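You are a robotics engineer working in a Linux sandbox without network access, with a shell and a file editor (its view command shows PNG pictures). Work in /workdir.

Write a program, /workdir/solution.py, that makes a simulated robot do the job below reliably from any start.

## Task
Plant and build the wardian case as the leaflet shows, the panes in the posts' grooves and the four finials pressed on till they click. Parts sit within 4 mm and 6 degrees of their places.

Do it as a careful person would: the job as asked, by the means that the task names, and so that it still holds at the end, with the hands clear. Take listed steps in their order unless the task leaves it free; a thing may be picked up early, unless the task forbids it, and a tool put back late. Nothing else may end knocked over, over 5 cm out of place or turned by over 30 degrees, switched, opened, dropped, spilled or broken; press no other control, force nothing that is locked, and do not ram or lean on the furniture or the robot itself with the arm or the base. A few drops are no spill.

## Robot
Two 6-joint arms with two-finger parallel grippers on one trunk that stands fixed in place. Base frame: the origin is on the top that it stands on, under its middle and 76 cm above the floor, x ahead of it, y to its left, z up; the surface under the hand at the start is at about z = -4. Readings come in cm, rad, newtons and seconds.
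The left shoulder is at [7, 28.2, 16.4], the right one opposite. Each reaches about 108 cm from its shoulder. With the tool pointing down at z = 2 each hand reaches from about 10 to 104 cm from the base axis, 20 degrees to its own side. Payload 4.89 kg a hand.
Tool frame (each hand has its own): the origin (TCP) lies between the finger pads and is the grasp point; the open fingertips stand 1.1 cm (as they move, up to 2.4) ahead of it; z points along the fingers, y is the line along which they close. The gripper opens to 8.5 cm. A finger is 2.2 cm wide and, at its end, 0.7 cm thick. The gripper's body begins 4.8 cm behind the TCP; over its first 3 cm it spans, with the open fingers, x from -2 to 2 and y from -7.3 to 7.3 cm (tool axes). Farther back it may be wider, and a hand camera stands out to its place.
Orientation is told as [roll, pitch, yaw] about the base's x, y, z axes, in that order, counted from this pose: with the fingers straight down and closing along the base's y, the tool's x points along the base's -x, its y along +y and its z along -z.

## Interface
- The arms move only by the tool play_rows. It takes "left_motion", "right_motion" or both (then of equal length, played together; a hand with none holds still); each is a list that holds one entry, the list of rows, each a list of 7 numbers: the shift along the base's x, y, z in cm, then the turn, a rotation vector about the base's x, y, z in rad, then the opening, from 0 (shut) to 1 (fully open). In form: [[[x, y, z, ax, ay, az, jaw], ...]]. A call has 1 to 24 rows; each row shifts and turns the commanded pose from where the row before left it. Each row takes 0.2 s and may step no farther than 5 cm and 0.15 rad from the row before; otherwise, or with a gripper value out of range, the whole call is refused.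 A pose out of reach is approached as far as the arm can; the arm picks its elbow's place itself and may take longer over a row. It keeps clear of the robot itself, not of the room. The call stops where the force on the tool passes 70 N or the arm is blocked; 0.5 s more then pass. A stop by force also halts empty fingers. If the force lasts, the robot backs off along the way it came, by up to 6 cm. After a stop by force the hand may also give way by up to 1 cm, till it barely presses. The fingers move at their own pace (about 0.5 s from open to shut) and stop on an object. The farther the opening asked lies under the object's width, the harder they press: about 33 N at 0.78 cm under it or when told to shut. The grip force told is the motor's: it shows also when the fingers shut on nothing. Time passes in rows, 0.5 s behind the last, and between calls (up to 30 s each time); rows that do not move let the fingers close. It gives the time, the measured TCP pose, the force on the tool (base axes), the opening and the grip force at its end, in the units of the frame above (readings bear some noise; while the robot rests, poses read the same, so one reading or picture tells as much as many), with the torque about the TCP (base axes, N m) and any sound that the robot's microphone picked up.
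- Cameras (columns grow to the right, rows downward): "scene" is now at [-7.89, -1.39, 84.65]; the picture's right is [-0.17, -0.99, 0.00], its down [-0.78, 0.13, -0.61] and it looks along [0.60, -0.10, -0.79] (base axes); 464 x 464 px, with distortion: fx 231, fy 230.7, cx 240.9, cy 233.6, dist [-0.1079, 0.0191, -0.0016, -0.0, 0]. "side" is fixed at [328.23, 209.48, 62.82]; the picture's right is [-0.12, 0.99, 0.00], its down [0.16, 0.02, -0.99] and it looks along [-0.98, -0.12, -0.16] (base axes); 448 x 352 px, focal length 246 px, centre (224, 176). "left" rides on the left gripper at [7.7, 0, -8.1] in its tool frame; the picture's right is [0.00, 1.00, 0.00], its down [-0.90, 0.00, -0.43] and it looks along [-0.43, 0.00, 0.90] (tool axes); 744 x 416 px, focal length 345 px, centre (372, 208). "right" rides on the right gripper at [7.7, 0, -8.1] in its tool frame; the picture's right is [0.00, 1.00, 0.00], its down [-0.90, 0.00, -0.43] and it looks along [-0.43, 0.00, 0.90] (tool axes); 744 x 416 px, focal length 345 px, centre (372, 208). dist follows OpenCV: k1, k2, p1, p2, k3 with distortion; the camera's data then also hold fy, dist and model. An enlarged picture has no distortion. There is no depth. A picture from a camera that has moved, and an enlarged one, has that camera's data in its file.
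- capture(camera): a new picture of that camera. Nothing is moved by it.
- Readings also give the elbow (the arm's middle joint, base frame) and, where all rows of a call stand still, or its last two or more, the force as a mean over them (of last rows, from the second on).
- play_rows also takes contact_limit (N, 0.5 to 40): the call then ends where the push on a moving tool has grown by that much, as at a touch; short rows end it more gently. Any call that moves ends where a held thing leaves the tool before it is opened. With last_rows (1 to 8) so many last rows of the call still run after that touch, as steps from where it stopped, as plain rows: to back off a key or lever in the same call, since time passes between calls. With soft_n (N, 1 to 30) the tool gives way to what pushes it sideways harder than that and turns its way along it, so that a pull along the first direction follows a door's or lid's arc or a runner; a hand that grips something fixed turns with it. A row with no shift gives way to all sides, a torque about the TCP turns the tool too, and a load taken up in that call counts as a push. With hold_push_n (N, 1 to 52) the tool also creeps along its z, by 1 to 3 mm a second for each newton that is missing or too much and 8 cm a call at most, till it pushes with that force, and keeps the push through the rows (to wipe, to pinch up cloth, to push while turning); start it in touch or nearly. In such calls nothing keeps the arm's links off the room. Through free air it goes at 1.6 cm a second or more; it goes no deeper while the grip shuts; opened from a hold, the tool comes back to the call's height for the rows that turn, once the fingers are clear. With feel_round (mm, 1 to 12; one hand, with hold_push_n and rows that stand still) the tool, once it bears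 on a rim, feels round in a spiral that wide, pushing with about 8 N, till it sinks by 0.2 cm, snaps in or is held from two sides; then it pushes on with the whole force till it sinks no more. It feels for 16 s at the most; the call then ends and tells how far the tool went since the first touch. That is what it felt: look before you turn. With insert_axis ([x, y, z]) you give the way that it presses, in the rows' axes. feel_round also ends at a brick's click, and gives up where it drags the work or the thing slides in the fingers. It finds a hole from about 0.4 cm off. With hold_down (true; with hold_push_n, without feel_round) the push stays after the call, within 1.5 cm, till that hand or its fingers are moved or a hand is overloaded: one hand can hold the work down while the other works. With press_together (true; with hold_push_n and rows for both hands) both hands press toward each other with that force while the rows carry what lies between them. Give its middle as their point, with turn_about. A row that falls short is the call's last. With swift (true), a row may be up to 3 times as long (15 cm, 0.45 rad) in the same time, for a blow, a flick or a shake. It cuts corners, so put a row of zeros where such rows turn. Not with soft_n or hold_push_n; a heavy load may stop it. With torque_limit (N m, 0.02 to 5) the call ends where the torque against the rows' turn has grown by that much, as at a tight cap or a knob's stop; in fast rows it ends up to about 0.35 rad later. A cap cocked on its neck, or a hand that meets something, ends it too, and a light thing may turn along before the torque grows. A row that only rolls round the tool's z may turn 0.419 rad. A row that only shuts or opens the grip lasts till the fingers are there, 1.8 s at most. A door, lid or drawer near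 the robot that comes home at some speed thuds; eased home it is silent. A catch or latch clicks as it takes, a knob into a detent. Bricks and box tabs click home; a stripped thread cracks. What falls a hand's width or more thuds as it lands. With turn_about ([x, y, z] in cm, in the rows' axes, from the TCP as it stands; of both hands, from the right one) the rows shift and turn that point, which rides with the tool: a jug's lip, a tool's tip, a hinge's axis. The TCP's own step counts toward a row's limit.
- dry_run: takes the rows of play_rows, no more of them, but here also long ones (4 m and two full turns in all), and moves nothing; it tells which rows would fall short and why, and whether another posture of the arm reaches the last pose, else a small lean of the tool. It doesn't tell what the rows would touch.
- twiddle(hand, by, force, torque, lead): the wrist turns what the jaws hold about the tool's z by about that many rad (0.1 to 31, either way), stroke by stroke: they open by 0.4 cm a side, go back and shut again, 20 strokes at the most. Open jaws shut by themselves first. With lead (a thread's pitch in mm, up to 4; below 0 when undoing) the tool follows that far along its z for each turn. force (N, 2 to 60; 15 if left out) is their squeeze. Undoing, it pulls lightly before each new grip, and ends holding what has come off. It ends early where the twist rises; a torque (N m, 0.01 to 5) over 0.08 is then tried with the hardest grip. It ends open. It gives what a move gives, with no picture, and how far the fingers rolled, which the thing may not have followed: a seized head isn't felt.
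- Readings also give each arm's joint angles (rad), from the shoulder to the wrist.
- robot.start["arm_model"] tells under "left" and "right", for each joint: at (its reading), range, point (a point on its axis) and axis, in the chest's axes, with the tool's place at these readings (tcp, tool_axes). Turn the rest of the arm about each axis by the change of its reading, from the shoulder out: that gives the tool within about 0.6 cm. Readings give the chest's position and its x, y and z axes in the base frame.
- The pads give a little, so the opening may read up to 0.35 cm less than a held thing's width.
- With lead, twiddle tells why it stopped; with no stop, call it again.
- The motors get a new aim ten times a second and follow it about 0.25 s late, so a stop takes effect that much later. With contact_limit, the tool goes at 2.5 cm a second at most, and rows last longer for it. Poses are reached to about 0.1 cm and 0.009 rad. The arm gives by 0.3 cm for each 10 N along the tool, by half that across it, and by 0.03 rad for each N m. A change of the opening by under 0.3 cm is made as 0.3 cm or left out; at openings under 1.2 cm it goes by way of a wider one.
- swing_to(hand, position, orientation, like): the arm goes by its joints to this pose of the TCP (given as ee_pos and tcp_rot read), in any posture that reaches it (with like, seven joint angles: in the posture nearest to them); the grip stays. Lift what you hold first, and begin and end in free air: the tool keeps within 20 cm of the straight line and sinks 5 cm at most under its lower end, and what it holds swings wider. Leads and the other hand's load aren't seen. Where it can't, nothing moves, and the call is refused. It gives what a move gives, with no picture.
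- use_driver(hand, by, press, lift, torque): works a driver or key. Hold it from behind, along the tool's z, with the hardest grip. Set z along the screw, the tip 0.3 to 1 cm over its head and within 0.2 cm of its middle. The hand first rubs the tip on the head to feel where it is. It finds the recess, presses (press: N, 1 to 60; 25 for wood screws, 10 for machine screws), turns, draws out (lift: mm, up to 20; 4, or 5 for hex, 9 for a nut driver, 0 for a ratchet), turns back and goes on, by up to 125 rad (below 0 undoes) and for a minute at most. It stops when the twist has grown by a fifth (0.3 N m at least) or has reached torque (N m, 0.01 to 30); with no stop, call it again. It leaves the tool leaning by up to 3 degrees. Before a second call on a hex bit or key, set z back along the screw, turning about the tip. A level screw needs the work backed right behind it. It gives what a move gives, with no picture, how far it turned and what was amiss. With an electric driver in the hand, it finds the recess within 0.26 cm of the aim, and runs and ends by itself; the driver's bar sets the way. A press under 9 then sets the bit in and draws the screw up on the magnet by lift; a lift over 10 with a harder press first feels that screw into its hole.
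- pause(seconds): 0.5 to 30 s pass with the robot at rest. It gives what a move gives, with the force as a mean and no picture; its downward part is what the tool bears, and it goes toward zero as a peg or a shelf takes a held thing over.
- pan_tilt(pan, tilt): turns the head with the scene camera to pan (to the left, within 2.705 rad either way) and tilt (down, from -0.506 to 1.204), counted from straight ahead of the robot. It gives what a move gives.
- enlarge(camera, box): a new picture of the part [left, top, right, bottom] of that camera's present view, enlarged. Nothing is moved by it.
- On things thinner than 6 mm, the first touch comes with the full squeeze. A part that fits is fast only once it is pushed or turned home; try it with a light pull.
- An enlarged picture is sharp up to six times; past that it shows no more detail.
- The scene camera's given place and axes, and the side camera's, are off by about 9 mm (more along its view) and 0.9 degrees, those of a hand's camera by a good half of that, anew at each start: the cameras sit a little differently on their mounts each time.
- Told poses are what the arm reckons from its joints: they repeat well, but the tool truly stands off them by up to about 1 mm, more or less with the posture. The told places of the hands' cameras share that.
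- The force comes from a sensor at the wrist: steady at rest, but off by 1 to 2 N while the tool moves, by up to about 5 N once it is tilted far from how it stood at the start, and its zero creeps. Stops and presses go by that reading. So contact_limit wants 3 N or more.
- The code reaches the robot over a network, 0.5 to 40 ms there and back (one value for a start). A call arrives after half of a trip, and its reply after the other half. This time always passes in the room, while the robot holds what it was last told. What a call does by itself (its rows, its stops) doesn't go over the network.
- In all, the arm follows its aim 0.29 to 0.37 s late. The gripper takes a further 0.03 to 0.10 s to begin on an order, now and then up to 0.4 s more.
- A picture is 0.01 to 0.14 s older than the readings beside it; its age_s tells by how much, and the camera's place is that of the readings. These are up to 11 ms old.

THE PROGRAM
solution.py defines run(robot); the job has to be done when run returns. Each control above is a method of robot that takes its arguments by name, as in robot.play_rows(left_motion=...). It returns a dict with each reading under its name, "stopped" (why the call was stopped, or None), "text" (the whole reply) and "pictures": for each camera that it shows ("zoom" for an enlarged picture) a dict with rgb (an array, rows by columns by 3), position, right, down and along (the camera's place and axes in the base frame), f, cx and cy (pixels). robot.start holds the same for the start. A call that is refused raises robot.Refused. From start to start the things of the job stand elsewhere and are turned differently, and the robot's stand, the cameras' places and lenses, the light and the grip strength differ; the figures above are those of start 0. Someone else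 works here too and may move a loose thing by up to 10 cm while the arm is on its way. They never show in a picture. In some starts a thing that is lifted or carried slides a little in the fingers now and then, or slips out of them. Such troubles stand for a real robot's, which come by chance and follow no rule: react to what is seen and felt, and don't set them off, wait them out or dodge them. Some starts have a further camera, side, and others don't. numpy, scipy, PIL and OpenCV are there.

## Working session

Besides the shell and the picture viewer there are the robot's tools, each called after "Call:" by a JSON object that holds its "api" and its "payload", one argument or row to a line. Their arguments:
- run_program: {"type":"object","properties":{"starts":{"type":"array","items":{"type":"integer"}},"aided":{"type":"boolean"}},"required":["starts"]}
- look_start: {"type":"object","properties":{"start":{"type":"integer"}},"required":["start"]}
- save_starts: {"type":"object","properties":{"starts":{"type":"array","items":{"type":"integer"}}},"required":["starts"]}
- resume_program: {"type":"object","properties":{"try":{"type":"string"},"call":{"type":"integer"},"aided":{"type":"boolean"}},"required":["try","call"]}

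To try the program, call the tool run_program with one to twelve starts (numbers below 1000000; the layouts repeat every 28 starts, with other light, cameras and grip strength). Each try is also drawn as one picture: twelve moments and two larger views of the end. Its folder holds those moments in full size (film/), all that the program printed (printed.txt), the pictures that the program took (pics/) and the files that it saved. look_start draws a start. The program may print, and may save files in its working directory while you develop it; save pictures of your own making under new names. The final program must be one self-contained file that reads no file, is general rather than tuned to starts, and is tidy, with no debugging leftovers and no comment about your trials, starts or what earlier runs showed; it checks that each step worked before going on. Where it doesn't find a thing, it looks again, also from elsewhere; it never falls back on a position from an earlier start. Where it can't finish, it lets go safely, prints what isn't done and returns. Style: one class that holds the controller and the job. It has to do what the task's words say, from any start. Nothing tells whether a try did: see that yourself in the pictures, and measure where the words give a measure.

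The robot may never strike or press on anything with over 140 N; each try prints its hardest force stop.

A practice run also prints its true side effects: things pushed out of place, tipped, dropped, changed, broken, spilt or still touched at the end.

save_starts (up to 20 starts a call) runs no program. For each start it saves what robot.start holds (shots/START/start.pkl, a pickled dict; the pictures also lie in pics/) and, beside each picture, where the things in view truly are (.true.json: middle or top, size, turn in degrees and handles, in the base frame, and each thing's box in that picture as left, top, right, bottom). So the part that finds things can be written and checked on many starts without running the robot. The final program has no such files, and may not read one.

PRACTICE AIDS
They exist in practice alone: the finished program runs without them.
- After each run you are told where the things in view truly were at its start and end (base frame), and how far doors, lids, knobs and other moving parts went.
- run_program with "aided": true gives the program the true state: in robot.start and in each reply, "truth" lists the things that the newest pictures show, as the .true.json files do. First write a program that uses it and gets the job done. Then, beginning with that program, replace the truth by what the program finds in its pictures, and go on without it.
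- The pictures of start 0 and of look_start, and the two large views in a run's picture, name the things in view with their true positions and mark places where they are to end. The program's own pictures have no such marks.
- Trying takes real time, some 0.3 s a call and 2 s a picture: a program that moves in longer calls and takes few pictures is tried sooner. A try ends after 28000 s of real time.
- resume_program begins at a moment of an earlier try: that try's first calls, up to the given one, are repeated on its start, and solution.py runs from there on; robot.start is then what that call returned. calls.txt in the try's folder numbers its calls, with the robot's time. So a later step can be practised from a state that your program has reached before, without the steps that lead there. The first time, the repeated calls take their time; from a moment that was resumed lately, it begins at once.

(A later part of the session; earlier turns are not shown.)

```bash
cd /workdir; ls; ls dev runs; cat runs/009_start0/log.txt | head -100
```

```text
dev
pics
runs
shots
solution.py
start0
tab.py
dev:
base.py
base2.py
base3.py
cal1.py
kin.py
mont.py
show.py
util.py
vis.py

runs:
002_start1
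004_start0
005_start0
006_start0
006_start8
007_start0
007_start11
007_start19
007_start20
007_start3
007_start8
008_start0
009_start0
fine [51.33 -9.51 -0.3 ] t 336.8 [51.34, -9.56, -0.31] [0.004, 0.005, -0.157] F [-0.6, 0.1, 0.4] M [0.0, -0.1, 0.01] w 2.96 0.0 None {}
grip 0.0 t 338.1 [51.35, -9.55, -0.32] [0.004, 0.005, -0.157] F [-0.3, 0.0, 0.4] M [0.01, -0.05, 0.01] w 1.48 33.0 None {}
up t 339.6 [51.34, -9.55, 6.72] [0.004, 0.005, -0.157] F [-0.3, 0.1, -0.4] M [-0.01, -0.06, 0.0] w 1.48 32.6 None {}
   truth [([52.0, -9.7, 5.0], 83.0, 90), ([61.1, 15.0, -3.2], -31.0, 90), ([55.1, 16.6, -3.2], -123.0, 90)]
fine [44.35  8.58  0.15] t 346.7 [44.34, 8.61, 0.18] [0.004, 0.003, 2.449] F [-0.3, 0.3, 0.2] M [-0.04, -0.07, 0.0] w 1.48 32.7 None {}
down t 348.9 [44.35, 8.59, -0.32] [0.004, 0.003, 2.449] F [0.1, 0.4, 1.1] M [-0.04, -0.03, 0.01] w 1.48 32.3 stopped in row 8 (left hand): the force on the tool changed by as much as was asked; the commanded pose now lies on the row's line, as far along as the tool got {}
grip 2.6 t 350.2 [44.35, 8.59, -0.32] [0.004, 0.003, 2.449] F [0.0, 0.4, 0.4] M [-0.04, -0.02, 0.0] w 2.56 0.1 None {}
up t 351.4 [44.35, 8.63, 5.67] [0.004, 0.005, 2.449] F [-0.1, 0.0, 0.1] M [0.02, -0.01, -0.01] w 2.6 0.0 None {}
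   truth [([43.9, 9.0, -2.1], -130.0, 90), ([61.1, 15.0, -3.2], -31.0, 90), ([55.1, 16.6, -3.2], -123.0, 90)]
   truth [([43.9, 9.0, -2.1], -130.0, 90), ([61.1, 15.0, -3.2], -31.0, 90), ([37.2, 15.0, -3.2], -110.0, 90), ([55.1, 16.6, -3.2], -123.0, 90)]
fine [43.5   9.29 -0.07] t 354.4 [44.25, 9.08, 5.6] [0.07, -0.009, 2.656] F [-0.1, 0.2, -0.1] M [-0.01, -0.01, -0.01] w 2.56 0.0 None {'left hand out of reach, approached as far as the arm can': 'row 1 (row 1: joint 6 at its end (1 is at the shoulder); short by 0.3 cm and 0.14 rad)'}
grip 0.0 t 355.7 [44.25, 9.08, 5.59] [0.07, -0.009, 2.656] F [-0.3, 0.1, 0.1] M [0.0, -0.05, -0.01] w 0.0 26.6 None {}
up t 357.7 [44.23, 9.09, 19.56] [0.07, -0.009, 2.656] F [-0.3, 0.1, -0.2] M [0.01, -0.06, 0.0] w 0.0 26.7 None {}
   truth [([43.9, 9.0, -2.1], -130.0, 90), ([61.1, 15.0, -3.2], -31.0, 90), ([37.2, 15.0, -3.2], -110.0, 90), ([55.1, 16.6, -3.2], -123.0, 90)]
   truth [([43.9, 9.0, -2.1], -130.0, 90), ([61.1, 15.0, -3.2], -31.0, 90), ([55.1, 16.6, -3.2], -123.0, 90)]
fine [68.18  0.49 12.05] t 364.8 [68.17, 0.54, 12.1] [-0.007, 1.045, 1.997] F [0.6, -0.6, 1.3] M [0.27, 0.07, -0.08] w 0.0 26.2 None {}
   truth [([43.9, 9.0, -2.1], -130.0, 90), ([61.1, 15.0, -3.2], -31.0, 90), ([55.1, 16.6, -3.2], -123.0, 90)]
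down t 370.4 [68.19, 0.51, 11.06] [-0.005, 1.046, 1.999] F [0.2, -0.2, 2.3] M [0.25, 0.06, -0.06] w 0.0 23.4 stopped in row 24 (left hand): the force on the tool changed by as much as was asked; the commanded pose now lies on the row's line, as far along as the tool got {}
   truth [([43.9, 9.0, -2.1], -130.0, 90), ([61.1, 15.0, -3.2], -31.0, 90), ([55.1, 16.6, -3.2], -123.0, 90)]
grip 2.6 t 371.7 [68.19, 0.5, 11.05] [-0.005, 1.046, 1.999] F [0.3, -0.2, 1.3] M [0.25, 0.05, -0.06] w 2.6 0.0 None {}
   truth [([43.9, 9.0, -2.1], -130.0, 90), ([61.1, 15.0, -3.2], -31.0, 90), ([55.1, 16.6, -3.2], -123.0, 90)]
up t 373.2 [68.19, 0.49, 19.04] [-0.005, 1.046, 1.999] F [0.1, -0.4, 0.7] M [0.18, -0.02, -0.07] w 2.6 0.1 None {}
   truth [([43.9, 9.0, -2.1], -130.0, 90), ([61.1, 15.0, -3.2], -31.0, 90), ([55.1, 16.6, -3.2], -123.0, 90)]
fine [69.02 -1.3  11.75] t 379.7 [68.99, -1.34, 11.71] [-0.003, 0.002, 0.002] F [0.2, 0.2, 0.3] M [-0.01, 0.01, 0.0] w 2.6 0.1 None {}
grip 0.0 t 381.0 [69.0, -1.38, 11.79] [0.004, 0.002, 0.002] F [0.2, 0.1, 0.3] M [-0.05, 0.03, 0.01] w 0.76 32.6 None {}
press t 381.9 [69.01, -1.38, 11.76] [0.004, 0.0, 0.002] F [0.0, 0.4, 2.2] M [-0.05, 0.0, 0.0] w 0.76 32.5 None {}
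press t 382.8 [69.02, -1.38, 11.76] [0.004, 0.002, 0.002] F [-0.4, 0.5, 4.9] M [-0.01, 0.03, 0.01] w 0.76 32.6 None {}
press t 383.7 [69.03, -1.37, 11.76] [0.004, 0.0, 0.002] F [-0.4, 0.8, 6.7] M [-0.02, 0.06, 0.01] w 0.76 33.1 None {}
press t 384.6 [69.06, -1.37, 11.76] [0.004, 0.0, 0.002] F [-1.1, 0.9, 8.9] M [0.01, 0.0, 0.01] w 0.76 32.7 None {}
press t 385.5 [69.09, -1.37, 11.76] [0.003, -0.002, 0.002] F [-0.9, 1.0, 10.7] M [0.0, 0.06, 0.02] w 0.76 32.9 None {}
press t 386.3 [69.07, -1.37, 11.76] [0.003, -0.003, 0.002] F [-0.7, 0.9, 12.1] M [0.02, -0.01, 0.02] w 0.76 32.3 None {}
press t 387.2 [69.12, -1.4, 11.77] [0.003, -0.003, 0.002] F [-1.2, 1.1, 14.3] M [0.02, 0.02, 0.01] w 0.76 32.3 None {}
press t 388.1 [69.12, -1.4, 11.74] [0.003, -0.005, 0.002] F [-1.2, 1.2, 15.4] M [0.02, 0.0, 0.03] w 0.76 33.0 None {}
   truth [([43.9, 9.0, -2.1], -130.0, 90), ([61.1, 15.0, -3.2], -31.0, 90), ([55.1, 16.6, -3.2], -123.0, 90)]
grip 2.6 t 389.9 [69.11, -1.39, 11.75] [0.003, -0.003, 0.002] F [0.2, 0.2, 0.6] M [-0.01, 0.03, 0.01] w 2.6 0.2 None {}
up t 391.3 [69.03, -1.37, 19.03] [0.003, -0.005, 0.002] F [-0.1, 0.2, -0.1] M [-0.01, -0.03, -0.02] w 2.6 0.0 None {}
   truth [([43.9, 9.0, -2.1], -130.0, 90), ([61.1, 15.0, -3.2], -31.0, 90), ([55.1, 16.6, -3.2], -123.0, 90)]
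fine [37.33 15.66 -1.5 ] t 399.1 [37.37, 15.71, -1.52] [0.005, 0.0, -1.916] F [-0.1, 0.4, 0.9] M [-0.04, -0.01, 0.01] w 2.92 0.2 None {}
grip 0.0 t 400.4 [37.37, 15.71, -1.53] [0.005, 0.0, -1.916] F [0.0, 0.5, 0.8] M [-0.06, 0.0, 0.0] w 1.48 33.0 None {}
up t 401.9 [37.35, 15.69, 5.49] [0.005, 0.0, -1.916] F [0.0, 0.1, -0.5] M [0.0, -0.01, -0.02] w 1.48 32.6 None {}
   truth [([43.9, 9.0, -2.1], -130.0, 90), ([61.1, 15.0, -3.2], -31.0, 90), ([37.1, 15.0, 3.8], -21.0, 90), ([55.1, 16.6, -3.2], -123.0, 90)]
fine [44.35  8.58  0.15] t 406.8 [43.05, 9.39, 6.4] [-0.007, 0.002, 2.773] F [-0.2, 0.6, 0.2] M [-0.08, -0.01, 0.0] w 1.48 32.6 None {'left hand out of reach, approached as far as the arm can': 'row 1 (row 1: joint 6 at its end (1 is at the shoulder); short by 2.0 cm and 0.105 rad)'}
down t 409.5 [43.05, 9.4, 5.37] [-0.007, 0.002, 2.773] F [-0.3, 0.2, 0.7] M [-0.01, -0.04, 0.02] w 1.48 32.6 None {}
grip 2.6 t 410.8 [43.05, 9.4, 5.37] [-0.007, 0.002, 2.773] F [-0.3, 0.1, 0.7] M [0.01, -0.05, 0.01] w 2.56 0.0 None {}
up t 412.1 [43.05, 9.41, 11.4] [-0.007, 0.002, 2.773] F [-0.2, 0.2, 0.1] M [-0.01, -0.04, -0.02] w 2.56 0.1 None {}
   truth [([43.9, 9.0, -2.1], -130.0, 90), ([61.1, 15.0, -3.2], -31.0, 90), ([41.1, 7.8, -2.1], -139.0, 93), ([55.1, 16.6, -3.2], -123.0, 90)]
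   truth [([43.9, 9.0, -2.1], -130.0, 90), ([61.1, 15.0, -3.2], -31.0, 90), ([41.1, 7.8, -2.1], -139.0, 93)]
fine [43.5   9.29 -0.07] t 419.6 [43.5, 9.36, -0.08] [-0.004, -0.522, -0.696] F [0.7, 3.0, 5.5] M [0.02, 0.03, -0.03] w 2.56 0.0 None {}
grip 0.0 t 420.9 [43.45, 9.29, -0.17] [0.0, -0.525, -0.698] F [1.1, 1.4, 3.8] M [0.1, -0.03, 0.0] w 1.48 33.6 None {}
up t 423.0 [43.43, 9.25, 13.75] [-0.004, -0.522, -0.696] F [-0.1, -0.1, 0.2] M [0.07, 0.0, -0.02] w 1.48 32.2 None {}
   truth [([43.8, 8.8, 11.9], -129.0, 90), ([61.1, 15.0, -3.2], -31.0, 90), ([55.1, 16.6, -3.2], -123.0, 90)]
   truth [([55.8, -1.3, 14.4], 150.0, 0), ([61.1, 15.0, -3.2], -31.0, 90), ([55.1, 16.6, -3.2], -123.0, 90)]
fine [53.96 -0.62 12.05] t 431.8 [53.99, -0.64, 12.04] [0.0, 1.046, 2.798] F [0.1, -0.4, 0.6] M [0.11, 0.09, -0.01] w 1.48 33.3 None {}
   truth [([55.8, -1.3, 11.5], 150.0, 0), ([61.1, 15.0, -3.2], -31.0, 90), ([55.1, 16.6, -3.2], -123.0, 90)]
down t 434.5 [53.89, -0.6, 11.78] [0.0, 1.049, 2.798] F [0.2, -0.6, 1.8] M [0.11, 0.08, 0.01] w 1.48 32.9 stopped in row 10 (left hand): the force on the tool changed by as much as was asked; the commanded pose now lies on the row's line, as far along as the tool got {}
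   truth [([55.7, -1.3, 11.3], 150.0, 0), ([61.1, 15.0, -3.2], -31.0, 90), ([55.1, 16.6, -3.2], -123.0, 90)]
grip 2.6 t 435.8 [53.9, -0.6, 11.77] [0.0, 1.049, 2.798] F [0.2, -0.4, 0.8] M [0.11, 0.1, -0.02] w 2.6 0.0 None {'heard': 'thud'}
   truth [([48.4, 2.2, -2.1], 32.0, 90), ([61.1, 15.0, -3.2], -31.0, 90), ([55.1, 16.6, -3.2], -123.0, 90)]
up t 437.3 [53.92, -0.64, 19.8] [0.0, 1.047, 2.798] F [0.1, -0.8, 0.4] M [0.12, 0.05, 0.0] w 2.6 0.1 None {}
   truth [([48.4, 2.2, -2.1], 32.0, 90), ([61.1, 15.0, -3.2], -31.0, 90), ([55.1, 16.6, -3.2], -123.0, 90)]
grip 0.0 t 439.5 [53.9, -0.81, 19.78] [-0.053, 1.042, 2.708] F [0.1, -0.5, 0.4] M [0.09, 0.04, -0.01] w 0.0 26.6 None {}
fine [55.82 -0.95 14.75] t 441.3 [53.82, -0.9, 19.76] [-0.047, 1.033, 2.705] F [-0.4, -0.6, 0.4] M [0.11, 0.02, 0.03] w 0.0 26.4 None {'left hand out of reach, approached as far as the arm can': 'row 1 (row 1: joint 6 at its end (1 is at the shoulder); short by 0.3 cm and 0.14 rad)'}
down t 448.7 [53.83, -0.87, 18.28] [-0.047, 1.033, 2.705] F [0.0, -0.4, 1.1] M [0.12, 0.12, 0.0] w 0.0 26.6 None {}
press t 449.6 [53.83, -0.86, 18.17] [-0.047, 1.033, 2.705] F [0.0, -0.6, 1.1] M [0.12, 0.11, 0.03] w 0.0 26.4 None {}
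press t 450.5 [53.81, -0.96, 18.07] [-0.047, 1.033, 2.705] F [0.0, -0.4, 1.1] M [0.12, 0.12, -0.02] w 0.0 26.1 None {}
press t 451.4 [53.83, -0.86, 17.97] [-0.047, 1.033, 2.705] F [-0.1, -0.6, 1.2] M [0.14, 0.11, 0.01] w 0.0 26.5 None {}
press t 452.2 [53.79, -0.93, 17.85] [-0.047, 1.033, 2.703] F [-0.3, -0.7, 1.0] M [0.13, 0.09, 0.03] w 0.0 26.2 None {}
press t 453.1 [53.83, -0.94, 17.76] [-0.047, 1.033, 2.705] F [-0.2, -0.5, 0.9] M [0.12, 0.06, 0.01] w 0.0 26.4 None {}
press t 454.0 [53.82, -0.92, 17.67] [-0.047, 1.033, 2.705] F [-0.1, -0.3, 0.7] M [0.11, 0.06, -0.01] w 0.0 26.4 None {}
press t 454.9 [53.83, -0.92, 17.56] [-0.047, 1.033, 2.705] F [-0.3, -0.5, 0.8] M [0.13, 0.05, 0.02] w 0.0 25.9 None {}
press t 455.8 [53.81, -0.94, 17.45] [-0.047, 1.033, 2.705] F [-0.2, -0.5, 0.9] M [0.13, 0.08, 0.02] w 0.0 26.7 None {}
press t 456.7 [53.83, -0.94, 17.35] [-0.047, 1.033, 2.705] F [-0.1, -0.9, 0.8] M [0.15, 0.08, 0.05] w 0.0 26.4 None {}
press t 457.6 [53.84, -0.92, 17.21] [-0.047, 1.033, 2.705] F [-0.2, -0.5, 1.1] M [0.14, 0.1, 0.01] w 0.0 26.3 None {}
press t 458.4 [53.83, -0.93, 17.12] [-0.047, 1.033, 2.705] F [-0.1, -0.7, 0.9] M [0.13, 0.08, 0.02] w 0.0 26.1 None {}
press t 459.3 [53.82, -0.91, 17.02] [-0.047, 1.033, 2.705] F [0.0, -0.7, 0.9] M [0.15, 0.1, 0.01] w 0.0 25.5 None {}
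up t 460.8 [53.76, -0.91, 25.07] [-0.047, 1.033, 2.705] F [0.0, -0.8, 0.1] M [0.11, -0.01, 0.02] w 0.0 26.2 None {}
   truth [([48.4, 2.2, -2.1], 32.0, 90), ([61.1, 15.0, -3.2], -31.0, 90), ([55.1, 16.6, -3.2], -123.0, 90)]
fine [33.42 -4.    4.6 ] t 468.5 [33.43, -4.0, 4.59] [0.0, 0.002, -1.332] F [0.0, 0.3, 0.4] M [-0.02, 0.0, 0.01] w 3.48 0.0 None {}
grip 0.0 t 469.8 [33.44, -4.0, 4.6] [0.0, 0.002, -1.332] F [0.3, -0.2, 0.6] M [0.03, -0.01, 0.0] w 1.8 32.8 None {}
up t 472.1 [33.38, -3.95, 20.59] [0.0, 0.002, -1.332] F [-0.1, -0.1, -0.7] M [0.04, -0.01, -0.01] w 1.8 32.9 None {}
   truth [([33.4, -4.1, 16.4], -76.0, 0)]
fine [62.42  3.3  16.9 ] t 477.1 [62.44, 3.24, 16.85] [0.0, -0.001, -0.002] F [-0.2, 0.1, -0.4] M [0.01, -0.03, 0.01] w 1.8 32.9 None {}
down t 481.0 [62.47, 3.22, 15.59] [0.002, -0.001, -0.002] F [0.1, -0.2, 0.8] M [0.09, 0.0, 0.02] w 1.8 32.7 stopped in row 17 (left hand): the force on the tool changed by as much as was asked; the commanded pose now lies on the row's line, as far along as the tool got {}
grip 3.5 t 482.3 [62.47, 3.22, 15.58] [0.0, 0.0, 0.007] F [0.1, -0.3, 0.5] M [0.05, 0.0, 0.02] w 3.48 0.1 None {}
up t 484.0 [62.42, 3.23, 24.57] [0.0, 0.0, 0.007] F [-0.1, 0.1, -0.2] M [0.0, -0.02, -0.01] w 3.48 0.1 None {}
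   truth [([62.5, 3.1, 11.4], 0.0, 0)]
```

```bash
cd /workdir; cat dev/base.py dev/base2.py dev/base3.py dev/kin.py dev/show.py
```

```text
import numpy as np, cv2, math
from scipy.spatial.transform import Rotation as Rot
R0 = np.diag([-1., 1., -1.])
CAM_P = np.array([7.7, 0, -8.1])
def rot(r=0., p=0., y=0.):
    return Rot.from_euler('xyz', [r, p, y]).as_matrix() @ R0
class Ctl:
    def __init__(s, robot):
        s.r = robot; s.last = robot.start; s.jaw = {'left': 1., 'right': 1.}
    def pose(s, h):
        return np.array(s.last[h + '_ee_pos'], float), rot(*s.last[h + '_tcp_rot'])
    def rows(s, h, p, R, jaw=None, step=4.5, turn=0.14):
        p0, Ra = s.pose(h)
        if jaw is not None: s.jaw[h] = jaw
        d = np.zeros(3) if p is None else np.array(p, float) - p0
        w = np.zeros(3) if R is None else Rot.from_matrix(R @ Ra.T).as_rotvec()
        n = max(1, math.ceil(np.linalg.norm(d) / step), math.ceil(np.linalg.norm(w) / turn))
        return [list(map(float, [*(d / n), *(w / n), s.jaw[h]]))] * n
    def play(s, h, rows, **k):
        for i in range(0, len(rows), 24):
            s.last = s.r.play_rows(**{h + '_motion': [rows[i:i + 24]]}, **k)
            if s.last['stopped']:
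                print('stopped', s.last['stopped']); break
        return s.last
    def move(s, h, p, R=None, jaw=None, step=4.5, **k):
        return s.play(h, s.rows(h, p, R, jaw, step), **k)
    def look(s, h, target, dist, yaw=0., tilt=0.):
        """camera at dist from target, its axis tilted from the vertical toward the heading yaw"""
        R = rot(0, 0.4428 - tilt, yaw)
        a = R @ np.array([-0.4285, 0, 0.9036])
        s.move(h, np.array(target) - a * dist - R @ CAM_P, R)
        return s.r.capture(camera=h)
import pickle
class Arm:
    def __init__(s, model, chest):
        use=[i for i,a in enumerate(model['axis']) if any(a)]
        s.use=use
        s.q0=np.array(model['at'])[use]; s.rng=np.array(model['range'])[use]
        s.pt=np.array(model['point'])[use]+chest; s.ax=np.array(model['axis'])[use]; s.ax/=np.linalg.norm(s.ax,axis=1)[:,None]
        s.tcp=np.array(model['tcp'])+chest; s.R=np.array(model['tool_axes']).T
    def fk(s,q):
        R=np.eye(3);t=np.zeros(3);P=[];A=[]
        Rs=Rot.from_rotvec(s.ax*(q-s.q0)[:,None]).as_matrix()
        for p,a,r in zip(s.pt,s.ax,Rs):
            P.append(R@p+t);A.append(R@a); t=t+R@(p-r@p); R=R@r
        return R@s.tcp+t,R@s.R,np.array(P),np.array(A)
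def park(c):
    a=Arm(c.r.start['arm_model']['right'],np.array(c.r.start['chest position']))
    way=[a.q0,np.array([a.q0[0],0.09,2.1,2.19,1.571,a.q0[0]]),np.array([0,0.09,2.15,2.24,1.571,0.]),np.array([-0.03,0.09,2.3,2.2,1.571,-1.4])]
    rows=[]
    for qa,qb in zip(way,way[1:]):
        n=int(np.abs(qb-qa).max()/0.07)+1
        ps=[a.fk(qa+(qb-qa)*i/n)[:2] for i in range(n+1)]
        rows+=[[*map(float,p1-p0),*map(float,Rot.from_matrix(R1@R0_.T).as_rotvec()),1.] for (p0,R0_),(p1,R1) in zip(ps,ps[1:])]
    c.play('right',rows)
    print('parked',c.last['right_ee_pos'],c.last['right_elbow'],c.last['right_joint angles'],c.last.get('hardest press of base, trunk or arm so far'))
LOG=[]
def snap(c,tag,box=None,h='left'):
    r=c.r.capture(camera=h) if box is None else c.r.enlarge(camera=h,box=[int(round(b)) for b in box])
    p=dict(list(r['pictures'].values())[0]); p.pop('rgb')
    LOG.append(dict(tag=tag,pic=p,pos=c.last[h+'_ee_pos'],rot=c.last[h+'_tcp_rot'],w=c.last[h+'_grip_width'],truth=r.get('truth')))
    pickle.dump(LOG,open('log.pkl','wb'))
    return r
def aim(c,target,dist,yaw=0.,tilt=0.4428,h='left'):
    R = rot(0, 0.4428 - tilt, yaw)
    a = R @ np.array([-0.4285, 0, 0.9036])
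    c.move(h, np.array(target) - a * dist - R @ CAM_P, R)
def zbox(k,cu=372,cv=208):
    return [cu-372/k,cv-208/k,cu+372/k,cv+208/k]
np.set_printoptions(precision=2,suppress=True,linewidth=200)
LF=open('log.txt','w')
def L(*a): print(*a,file=LF,flush=True)
STD=('time_s','left_','right_','chest','head','stopped','text','pictures','truth','left joints','right joints','stops so far')
def st(c,tag):
    r=c.last
    L(tag,'t',r['time_s'],r['left_ee_pos'],r['left_tcp_rot'],'F',r['left_ft_force'],'M',r['left_moment'],'w',r['left_grip_width'],r['left_grip_force'],r['stopped'],{k:v for k,v in r.items() if not k.startswith(STD)})
def goto(c,p,R,jaw=None,fine=True,step=4.5):
    c.play('left',c.rows('left',p,R,jaw,step)+[[0,0,0,0,0,0,c.jaw['left']]])
    if fine:
        c.play('left',c.rows('left',p,R)+[[0,0,0,0,0,0,c.jaw['left']]]); st(c,'fine %s'%np.array(p))
def grip(c,w):
    c.jaw['left']=w/8.5; c.play('left',[[0,0,0,0,0,0,c.jaw['left']]]*2); st(c,'grip %.1f'%w)
def down(c,d,step=0.1,lim=4):
    n=int(round(d/step))
    for i in range(0,n,24):
        c.last=c.r.play_rows(left_motion=[[[0,0,-step,0,0,0,c.jaw['left']]]*min(24,n-i)],contact_limit=lim)
        if c.last['stopped']: break
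    st(c,'down'); return c.last['stopped']
def up(c,d,step=1.):
    n=int(math.ceil(d/step)); c.play('left',[[0,0,d/n,0,0,0,c.jaw['left']]]*n); st(c,'up')
def tr(r,name):
    L('   truth',[(t['centre'],t['yaw'],t['tilt']) for t in r.get('truth',[]) if name in t['name']])
def tip(w): return 2.4-5.715*(1-math.sqrt(1-((w/2-0.6)/5.715)**2))
import numpy as np, pickle
from scipy.spatial.transform import Rotation as Rot
from base import rot
class Arm:
    def __init__(s, model, chest):
        use=[i for i,a in enumerate(model['axis']) if any(a)]
        s.use=use
        s.q0=np.array(model['at'])[use]; s.rng=np.array(model['range'])[use]
        s.pt=np.array(model['point'])[use]+chest; s.ax=np.array(model['axis'])[use]; s.ax/=np.linalg.norm(s.ax,axis=1)[:,None]
        s.tcp=np.array(model['tcp'])+chest; s.R=np.array(model['tool_axes']).T
    def fk(s,q):
        R=np.eye(3);t=np.zeros(3);P=[];A=[]
        Rs=Rot.from_rotvec(s.ax*(q-s.q0)[:,None]).as_matrix()
        for p,a,r in zip(s.pt,s.ax,Rs):
            P.append(R@p+t);A.append(R@a); t=t+R@(p-r@p); R=R@r
        return R@s.tcp+t,R@s.R,np.array(P),np.array(A)
    def ik(s,p,R,q):
        q=q.copy()
        for i in range(60):
            p1,R1,P,A=s.fk(q)
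            e=np.r_[p-p1,30*Rot.from_matrix(R@R1.T).as_rotvec()]
            if np.abs(e).max()<0.02: return q
            J=np.c_[np.cross(A,p1-P),30*A].T
            d=np.linalg.solve(J.T@J+0.5*np.eye(6),J.T@e); q+=d*min(1,0.3/np.abs(d).max())
        return None
if __name__=='__main__':
    np.set_printoptions(precision=2,suppress=True,linewidth=200)
    d=pickle.load(open('../shots/0/start.pkl','rb'))
    a=Arm(d['arm_model']['left'],np.array(d['chest position']))
    for p in ([84.6,9,9],[90.8,9,9],[97,9,9],[102,14,9],[80.3,-7.3,9],[85.3,-2.3,9],[91.5,.7,9],[91.5,-7.3,9],[96.5,-2.3,9],[94.3,-7.3,9]):
        for th in range(0,60,5):
            q=a.ik(np.array(p,float),rot(0,-np.radians(th),0),a.q0)
            if q is not None and q[2]>0.35:
                _,_,P,A=a.fk(q); print(p,th,q,'w1',P[3],'w2',P[4]); break
    a=Arm(d['arm_model']['right'],np.array(d['chest position']))
    for q in ([0,0.05,2.2,2.25,1.571,0],[0,0.05,2.3,2.35,1.571,0],[0,0.05,2.4,1.4,1.571,0],[0,0.05,2.4,3.4,1.571,0],[-0.1,0.05,2.2,2.25,1.571,0]):
        p,R,P,A=a.fk(np.array(q)); print(q,p,R[:,2],'el',P[2],'w1',P[3],'w2',P[4])
    import json
    print([t for t in json.load(open('../shots/12/pics/000_scene.true.json'))['things'] if 'plinth' in t['name']])
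import sys,cv2,numpy as np
from vis import loadrun
L=loadrun(sys.argv[1]); sel=[]
for t in sys.argv[3:]:
    t,_,k=t.partition(':'); c=[l for l in L if l['tag']==t]; sel+=c if not k else [c[int(j)] for j in k.split(',')]
ims=[l['pic']['rgb'][::-1,::-1,::-1].copy() for l in sel]
for i,l in zip(ims,sel): cv2.putText(i,l['tag']+' '+l['file'].split('/')[-1][:3],(3,14),0,0.5,(0,255,255),1)
n=int(sys.argv[2]); ims+=[ims[0]*0]*(-len(ims)%n)
M=np.vstack([np.hstack(ims[i:i+n]) for i in range(0,len(ims),n)])
if n>2: M=cv2.resize(M,None,fx=.75,fy=.75,interpolation=cv2.INTER_AREA)
cv2.imwrite('/tmp/a.png',M)
```

```bash
cd /workdir; cat dev/vis.py dev/cal1.py; tail -90 solution.py
```

```text
import numpy as np, cv2, pickle, glob
from scipy.spatial.transform import Rotation as Rot
from scipy.optimize import least_squares
from scipy.ndimage import map_coordinates
def rv(w): return Rot.from_rotvec(w).as_matrix()
class View:
    def __init__(s,pic,eye=np.zeros(6)):
        s.rgb=pic['rgb']; s.f=pic['f']; s.c=np.array([pic['cx'],pic['cy']])-0.5
        U,_,V=np.linalg.svd(np.array([pic['right'],pic['down'],pic['along']]).T)
        s.R0=U@V; s.p0=np.array(pic['position'],float); s.set(eye)
        s.log=np.log(cv2.GaussianBlur(s.rgb.astype(np.float32),(0,0),0.9)+12)
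    def set(s,eye):
        s.R=s.R0@rv(eye[3:]); s.p=s.p0+s.R0@eye[:3]
    def proj(s,X):
        Y=(X-s.p)@s.R; return s.f*Y[...,:2]/Y[...,2:]+s.c
    def ray(s,uv):
        uv=np.asarray(uv,float); d=np.concatenate([(uv-s.c)/s.f,np.ones(uv.shape[:-1]+(1,))],-1)@s.R.T
        return d
    def onz(s,uv,z):
        d=s.ray(uv); return s.p+d*((z-s.p[2])/d[...,2:])
def sample(img,uv):
    m=uv.reshape(uv.shape[0],-1,2).astype(np.float32)
    o=cv2.remap(img,m[...,0],m[...,1],cv2.INTER_LINEAR,borderMode=cv2.BORDER_REPLICATE)
    return o.reshape(uv.shape[:-1]+img.shape[2:])
def seg(a,b,step=0.2,trim=0.1):
    a,b=np.array(a,float),np.array(b,float); L=np.linalg.norm(b-a); t=(b-a)/L
    k=np.linspace(trim,L-trim,max(2,int(L/step))); return np.c_[a+k[:,None]*t,np.tile(t,(len(k),1))]
def rect(cx,cy,hx,hy,z=0,step=0.2,trim=0.15):
    c=[(cx+hx,cy+hy,z),(cx-hx,cy+hy,z),(cx-hx,cy-hy,z),(cx+hx,cy-hy,z)]
    return np.vstack([seg(c[i],c[(i+1)%4],step,trim) for i in range(4)])
def circ(cx,cy,r,z=0,n=40):
    a=np.arange(n)*2*np.pi/n; return np.c_[cx+r*np.cos(a),cy+r*np.sin(a),0*a+z,-np.sin(a),np.cos(a),0*a]
def place(M,p,R): return np.c_[M[:,:3]@R.T+p,M[:,3:]@R.T]
def pn(v,E):
    p=v.proj(E[:,:3]); t=v.proj(E[:,:3]+0.01*E[:,3:])-p; t/=np.linalg.norm(t,axis=1)[:,None]+1e-9
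    return p,np.c_[t[:,1],-t[:,0]]
def find_edges(v,E,rad):
    p,n=pn(v,E); k=np.arange(-rad-1,rad+1.01,0.5); t=np.c_[-n[:,1],n[:,0]]
    prof=sum(sample(v.log,p[:,None]+k[None,:,None]*n[:,None]+o*t[:,None]) for o in(-1.5,0,1.5))/3
    g=np.linalg.norm(prof[:,2:]-prof[:,:-2],axis=2); k=k[1:-1]
    pk=(g[:,1:-1]>=g[:,:-2])&(g[:,1:-1]>g[:,2:])
    sc=np.where(pk,np.sqrt(g[:,1:-1])*np.exp(-0.5*(k[1:-1]/(0.7*rad))**2),0); i=sc.argmax(1)+1; r=np.arange(len(p))
    a,b,c=g[r,i-1],g[r,i],g[r,i+1]; d=k[i]+0.25*(a-c)/np.minimum(a-2*b+c,-1e-9)
    h,w=v.rgb.shape[:2]
    ok=(sc.max(1)>0)&(b>0.03)&(p>3).all(1)&(p<[w-4,h-4]).all(1)
    return p+d[:,None]*n,n,ok
def coarse(v,E,rad):
    p,n=pn(v,E); gx=cv2.Sobel(v.log,-1,1,0)/8; gy=cv2.Sobel(v.log,-1,0,1)/8
    G=[cv2.GaussianBlur(np.minimum(np.linalg.norm(gx*np.cos(a)+gy*np.sin(a),axis=2),0.12),(0,0),1.5) for a in np.arange(4)*np.pi/4]
    G=np.array([np.pad(G[i]-0.7*G[(i+2)%4],200) for i in range(4)]); b=np.round(np.arctan2(n[:,1],n[:,0])/(np.pi/4)).astype(int)%4
    m=p.mean(0); best=(-1e9,)
    for sc in (0.95,0.975,1,1.025,1.05):
      for an in (-0.02,0,0.02):
        q=np.round((p-m)@np.array([[1,an],[-an,1]])*sc+m).astype(int)+200; S=0
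        for (x,y),k in zip(q,b):
            if rad<x<G.shape[2]-rad-1 and rad<y<G.shape[1]-rad-1: S=S+G[k,y-rad:y+rad+1,x-rad:x+rad+1]
        y,x=np.unravel_index(S.argmax(),S.shape)
        if S.max()>best[0]: best=(S.max(),q-200+[x-rad,y-rad])
    return best[1].astype(float),n
def loadrun(d):
    L=pickle.load(open(d+'/log.pkl','rb'))
    fs=[f for f in sorted(glob.glob(d+'/pics/*.png')) if not f.split('/')[-1].startswith('000')]
    assert len(fs)==len(L),(len(fs),len(L))
    for l,f in zip(L,fs): l['pic']['rgb']=cv2.imread(f)[...,::-1].copy(); l['file']=f
    return L
from vis import *
import sys
np.set_printoptions(precision=3,suppress=True,linewidth=200)
def plinth(d):
    sx,sy,sh,wr,wx=d
    return np.vstack([rect(0,0,8.2,6.2,0,0.4)]+[rect(a*sx,b*sy,sh,sh,0,0.15) for a in(1,-1) for b in(1,-1)]+[circ(a*wx,0,wr) for a in(-1,0,1)])
D=np.array([6.6,4.6,0.66,1.44,3.7])
def calib(L,P,dims=False,show=None):
    vs=[View(l['pic']) for l in L if l['tag']=='cal']; obs=[]
    M=plinth(D); E=place(M,P,np.eye(3))
    for v in vs:
        q,n=coarse(v,E,45)
        def res(e,q,n,ok):
            v.set(e); return np.r_[((v.proj(E[:,:3])-q)*n).sum(1)[ok],e[:3]/0.5,e[3:]/0.02]
        e=least_squares(res,np.zeros(6),args=(q,n,slice(None)),x_scale=[1,1,1,.02,.02,.02]).x
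        for rad in (6,4,3,2):
            v.set(e); q,n,ok=find_edges(v,E,rad)
            r=least_squares(res,e,args=(q,n,ok),loss='cauchy',f_scale=0.7,x_scale=[1,1,1,.02,.02,.02]); e=r.x
        obs.append((q,n,ok))
        if show is not None:
            v.set(e); im=cv2.resize(v.rgb[...,::-1],None,fx=1,fy=1).copy()
            for a,o in zip(q,ok): cv2.circle(im,tuple(np.round(a).astype(int)),1,(0,255,0) if o else (0,0,255),-1)
            show.append(im)
    def res(x,split=False):
        Mx=M
        if dims:
            Mx=M+sum((plinth(D+1e-4*np.eye(5)[i])-M)/1e-4*x[10+i] for i in range(5))
        E=place(Mx,x[6:9],rv([0,0,x[9]])); out=[]
        for v,(q,n,ok) in zip(vs,obs):
            v.set(x[:6]); r=((v.proj(E[:,:3])-q)*n).sum(1)[ok]
            out.append(np.r_[np.linalg.lstsq(n[ok],r,rcond=None)[0]*24/v.f,np.median(abs(r))] if split else r)
        return out if split else np.concatenate(out)
    x=least_squares(res,np.r_[np.zeros(6),P,0,np.zeros(5 if dims else 0)],loss='soft_l1',x_scale='jac').x
    return x,np.array(res(x,True))
if __name__=='__main__':
  for s in (0,8,20,19,3,11):
    L=loadrun(f'../runs/007_start{s}')
    P=np.array([62.5+5*(s==20),3.2+5*(s in(8,19,20)),-0.4]); show=[]
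    x,r=calib(L,P,True,show)
    print(s,'eye',x[:3],np.degrees(x[3:6]),'dP',x[6:9]-P,np.degrees(x[9]).round(2),'dims',D+x[10:]); print(r.T)
    if s==0: cv2.imwrite('/tmp/a.png',np.vstack([np.hstack(show[:2]),np.hstack(show[4:6])]))
        s.q0=np.array(model['at'])[use]; s.rng=np.array(model['range'])[use]
        s.pt=np.array(model['point'])[use]+chest; s.ax=np.array(model['axis'])[use]; s.ax/=np.linalg.norm(s.ax,axis=1)[:,None]
        s.tcp=np.array(model['tcp'])+chest; s.R=np.array(model['tool_axes']).T
    def fk(s,q):
        R=np.eye(3);t=np.zeros(3);P=[];A=[]
        Rs=Rot.from_rotvec(s.ax*(q-s.q0)[:,None]).as_matrix()
        for p,a,r in zip(s.pt,s.ax,Rs):
            P.append(R@p+t);A.append(R@a); t=t+R@(p-r@p); R=R@r
        return R@s.tcp+t,R@s.R,np.array(P),np.array(A)
def park(c):
    a=Arm(c.r.start['arm_model']['right'],np.array(c.r.start['chest position']))
    way=[a.q0,np.array([a.q0[0],0.09,2.1,2.19,1.571,a.q0[0]]),np.array([0,0.09,2.15,2.24,1.571,0.]),np.array([-0.03,0.09,2.3,2.2,1.571,-1.4])]
    rows=[]
    for qa,qb in zip(way,way[1:]):
        n=int(np.abs(qb-qa).max()/0.07)+1
        ps=[a.fk(qa+(qb-qa)*i/n)[:2] for i in range(n+1)]
        rows+=[[*map(float,p1-p0),*map(float,Rot.from_matrix(R1@R0_.T).as_rotvec()),1.] for (p0,R0_),(p1,R1) in zip(ps,ps[1:])]
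    c.play('right',rows)
    print('parked',c.last['right_ee_pos'],c.last['right_elbow'],c.last['right_joint angles'],c.last.get('hardest press of base, trunk or arm so far'))
LOG=[]
def snap(c,tag,box=None,h='left'):
    r=c.r.capture(camera=h) if box is None else c.r.enlarge(camera=h,box=[int(round(b)) for b in box])
    p=dict(list(r['pictures'].values())[0]); p.pop('rgb')
    LOG.append(dict(tag=tag,pic=p,pos=c.last[h+'_ee_pos'],rot=c.last[h+'_tcp_rot'],w=c.last[h+'_grip_width'],truth=r.get('truth')))
    pickle.dump(LOG,open('log.pkl','wb'))
    return r
def aim(c,target,dist,yaw=0.,tilt=0.4428,h='left'):
    R = rot(0, 0.4428 - tilt, yaw)
    a = R @ np.array([-0.4285, 0, 0.9036])
    c.move(h, np.array(target) - a * dist - R @ CAM_P, R)
def zbox(k,cu=372,cv=208):
    return [cu-372/k,cv-208/k,cu+372/k,cv+208/k]
np.set_printoptions(precision=2,suppress=True,linewidth=200)
LF=open('log.txt','w')
def L(*a): print(*a,file=LF,flush=True)
STD=('time_s','left_','right_','chest','head','stopped','text','pictures','truth','left joints','right joints','stops so far')
def st(c,tag):
    r=c.last
    L(tag,'t',r['time_s'],r['left_ee_pos'],r['left_tcp_rot'],'F',r['left_ft_force'],'M',r['left_moment'],'w',r['left_grip_width'],r['left_grip_force'],r['stopped'],{k:v for k,v in r.items() if not k.startswith(STD)})
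def goto(c,p,R,jaw=None,fine=True,step=4.5):
    c.play('left',c.rows('left',p,R,jaw,step)+[[0,0,0,0,0,0,c.jaw['left']]])
    if fine:
        c.play('left',c.rows('left',p,R)+[[0,0,0,0,0,0,c.jaw['left']]]); st(c,'fine %s'%np.array(p))
def grip(c,w):
    c.jaw['left']=w/8.5; c.play('left',[[0,0,0,0,0,0,c.jaw['left']]]*2); st(c,'grip %.1f'%w)
def down(c,d,step=0.1,lim=4):
    n=int(round(d/step))
    for i in range(0,n,24):
        c.last=c.r.play_rows(left_motion=[[[0,0,-step,0,0,0,c.jaw['left']]]*min(24,n-i)],contact_limit=lim)
        if c.last['stopped']: break
    st(c,'down'); return c.last['stopped']
def up(c,d,step=1.):
    n=int(math.ceil(d/step)); c.play('left',[[0,0,d/n,0,0,0,c.jaw['left']]]*n); st(c,'up')
def tr(r,name):
    L('   truth',[(t['centre'],t['yaw'],t['tilt']) for t in r.get('truth',[]) if name in t['name']])
def tip(w): return 2.4-5.715*(1-math.sqrt(1-((w/2-0.6)/5.715)**2))
def frame(z,x):
    z=np.array(z,float); x=np.array(x,float); x=x-z*(x@z); x/=np.linalg.norm(x); return np.array([x,np.cross(z,x),z]).T
def hd(d): return np.array([math.cos(math.radians(d)),math.sin(math.radians(d)),0])
Z=np.array([0,0,1.])
def run(robot):
    c = Ctl(robot); c.last=robot.pause(seconds=0.5); D=np.array([-0.08,0.1,0]); P=np.array([62.5,3.2,-0.4])+D
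    goto(c,[55,10,28],rot(),3/8.5,False)
    for src,h0,pin,ph in (([52,-9.7,-2.05],-9,(6.6,-4.6),115),([37.2,15,-3.25],-110,(-6.6,-4.6),160)):
        a=hd(h0); R=frame(-Z,-a); G=np.array(src)+D-0.6*a+Z*(2.4-0.65)
        goto(c,[G[0]-4,G[1],20],R,2.8/8.5,False); goto(c,G+Z*6,R,fine=False); goto(c,G,R); snap(c,'f_pre',zbox(2,372,280)); grip(c,0); up(c,7,2); tr(snap(c,'f_hand0',zbox(2,372,280)),'finial')
        a=hd(140); R=frame(-Z,-a); S=np.array([45,8,-2.05])+D
        goto(c,S+0.75*a+Z*9,R,fine=False); goto(c,S+0.75*a+Z*2.2,R); down(c,1); grip(c,2.6); up(c,6,2); tr(snap(c,'f_laid',zbox(2,372,208)),'finial')
        z=-(0.5*a+0.866*Z); R=frame(z,a); G=S+0.65*a-0.1*Z-2.4*z
        goto(c,G-6*z,R,fine=False); tr(snap(c,'f_laid',zbox(2,372,240)),'finial'); goto(c,G,R); grip(c,0); up(c,14,2); tr(snap(c,'f_hand1',zbox(3,372,300)),'finial')
        u=hd(ph); z=-(0.5*Z+0.866*u); R=frame(z,Z); B=P+[*pin,10.3+0.3]; T=B+0.65*Z-0.1*u-2.4*z
        goto(c,[45,8,20],R,fine=False); goto(c,T+Z*3,R,fine=False); tr(snap(c,'f_over',zbox(3,372,290)),'finial'); goto(c,T,R); tr(snap(c,'f_over',zbox(3,372,290)),'finial')
        down(c,1.5,0.05,3); tr(snap(c,'f_on',zbox(3,372,290)),'finial'); grip(c,2.6); tr(snap(c,'f_free',zbox(3,372,290)),'finial'); up(c,8,2)
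        R=rot(); T=P+[*pin,9.3+0.45+2.4]
        goto(c,T+Z*8,R,fine=False); tr(snap(c,'f_top',zbox(3,372,208)),'finial')
        if ph==115:
            goto(c,T,R); grip(c,0); 
            for k in range(8):
                c.play('left',[[0,0,-0.1,0,0,0,0]]); st(c,'press')
            tr(snap(c,'f_pressed',zbox(3,372,290)),'finial'); grip(c,2.6)
        else:
            grip(c,0); goto(c,T+[0,0.35,3],R); down(c,1.5,0.05,3)
            for k in range(12):
                c.play('left',[[0,0,-0.1,0,0,0,0]]); st(c,'press')
        up(c,8,2); tr(snap(c,'f_top',zbox(3,372,208)),'finial')
    aim(c,[33.5,-4.1,0],20,-0.3,0.9); snap(c,'roof',zbox(1.5)); snap(c,'roof',zbox(5,372,170))
    R=rot(0,0,math.radians(-76)); G=np.array([33.5,-4.1,3.6-1.4+2.4])+D
    goto(c,G+Z*6,R,3.5/8.5,False); goto(c,G,R); grip(c,0); up(c,16,2); tr(snap(c,'roof_hand'),'roof')
    T=P+[0,0,9.3+0.6+7.4]; R=rot()
    goto(c,T+Z*3.5,R,fine=False); goto(c,T,R); snap(c,'roof_over'); down(c,2); grip(c,3.5); up(c,9,2); tr(snap(c,'roof_done'),'roof')
```

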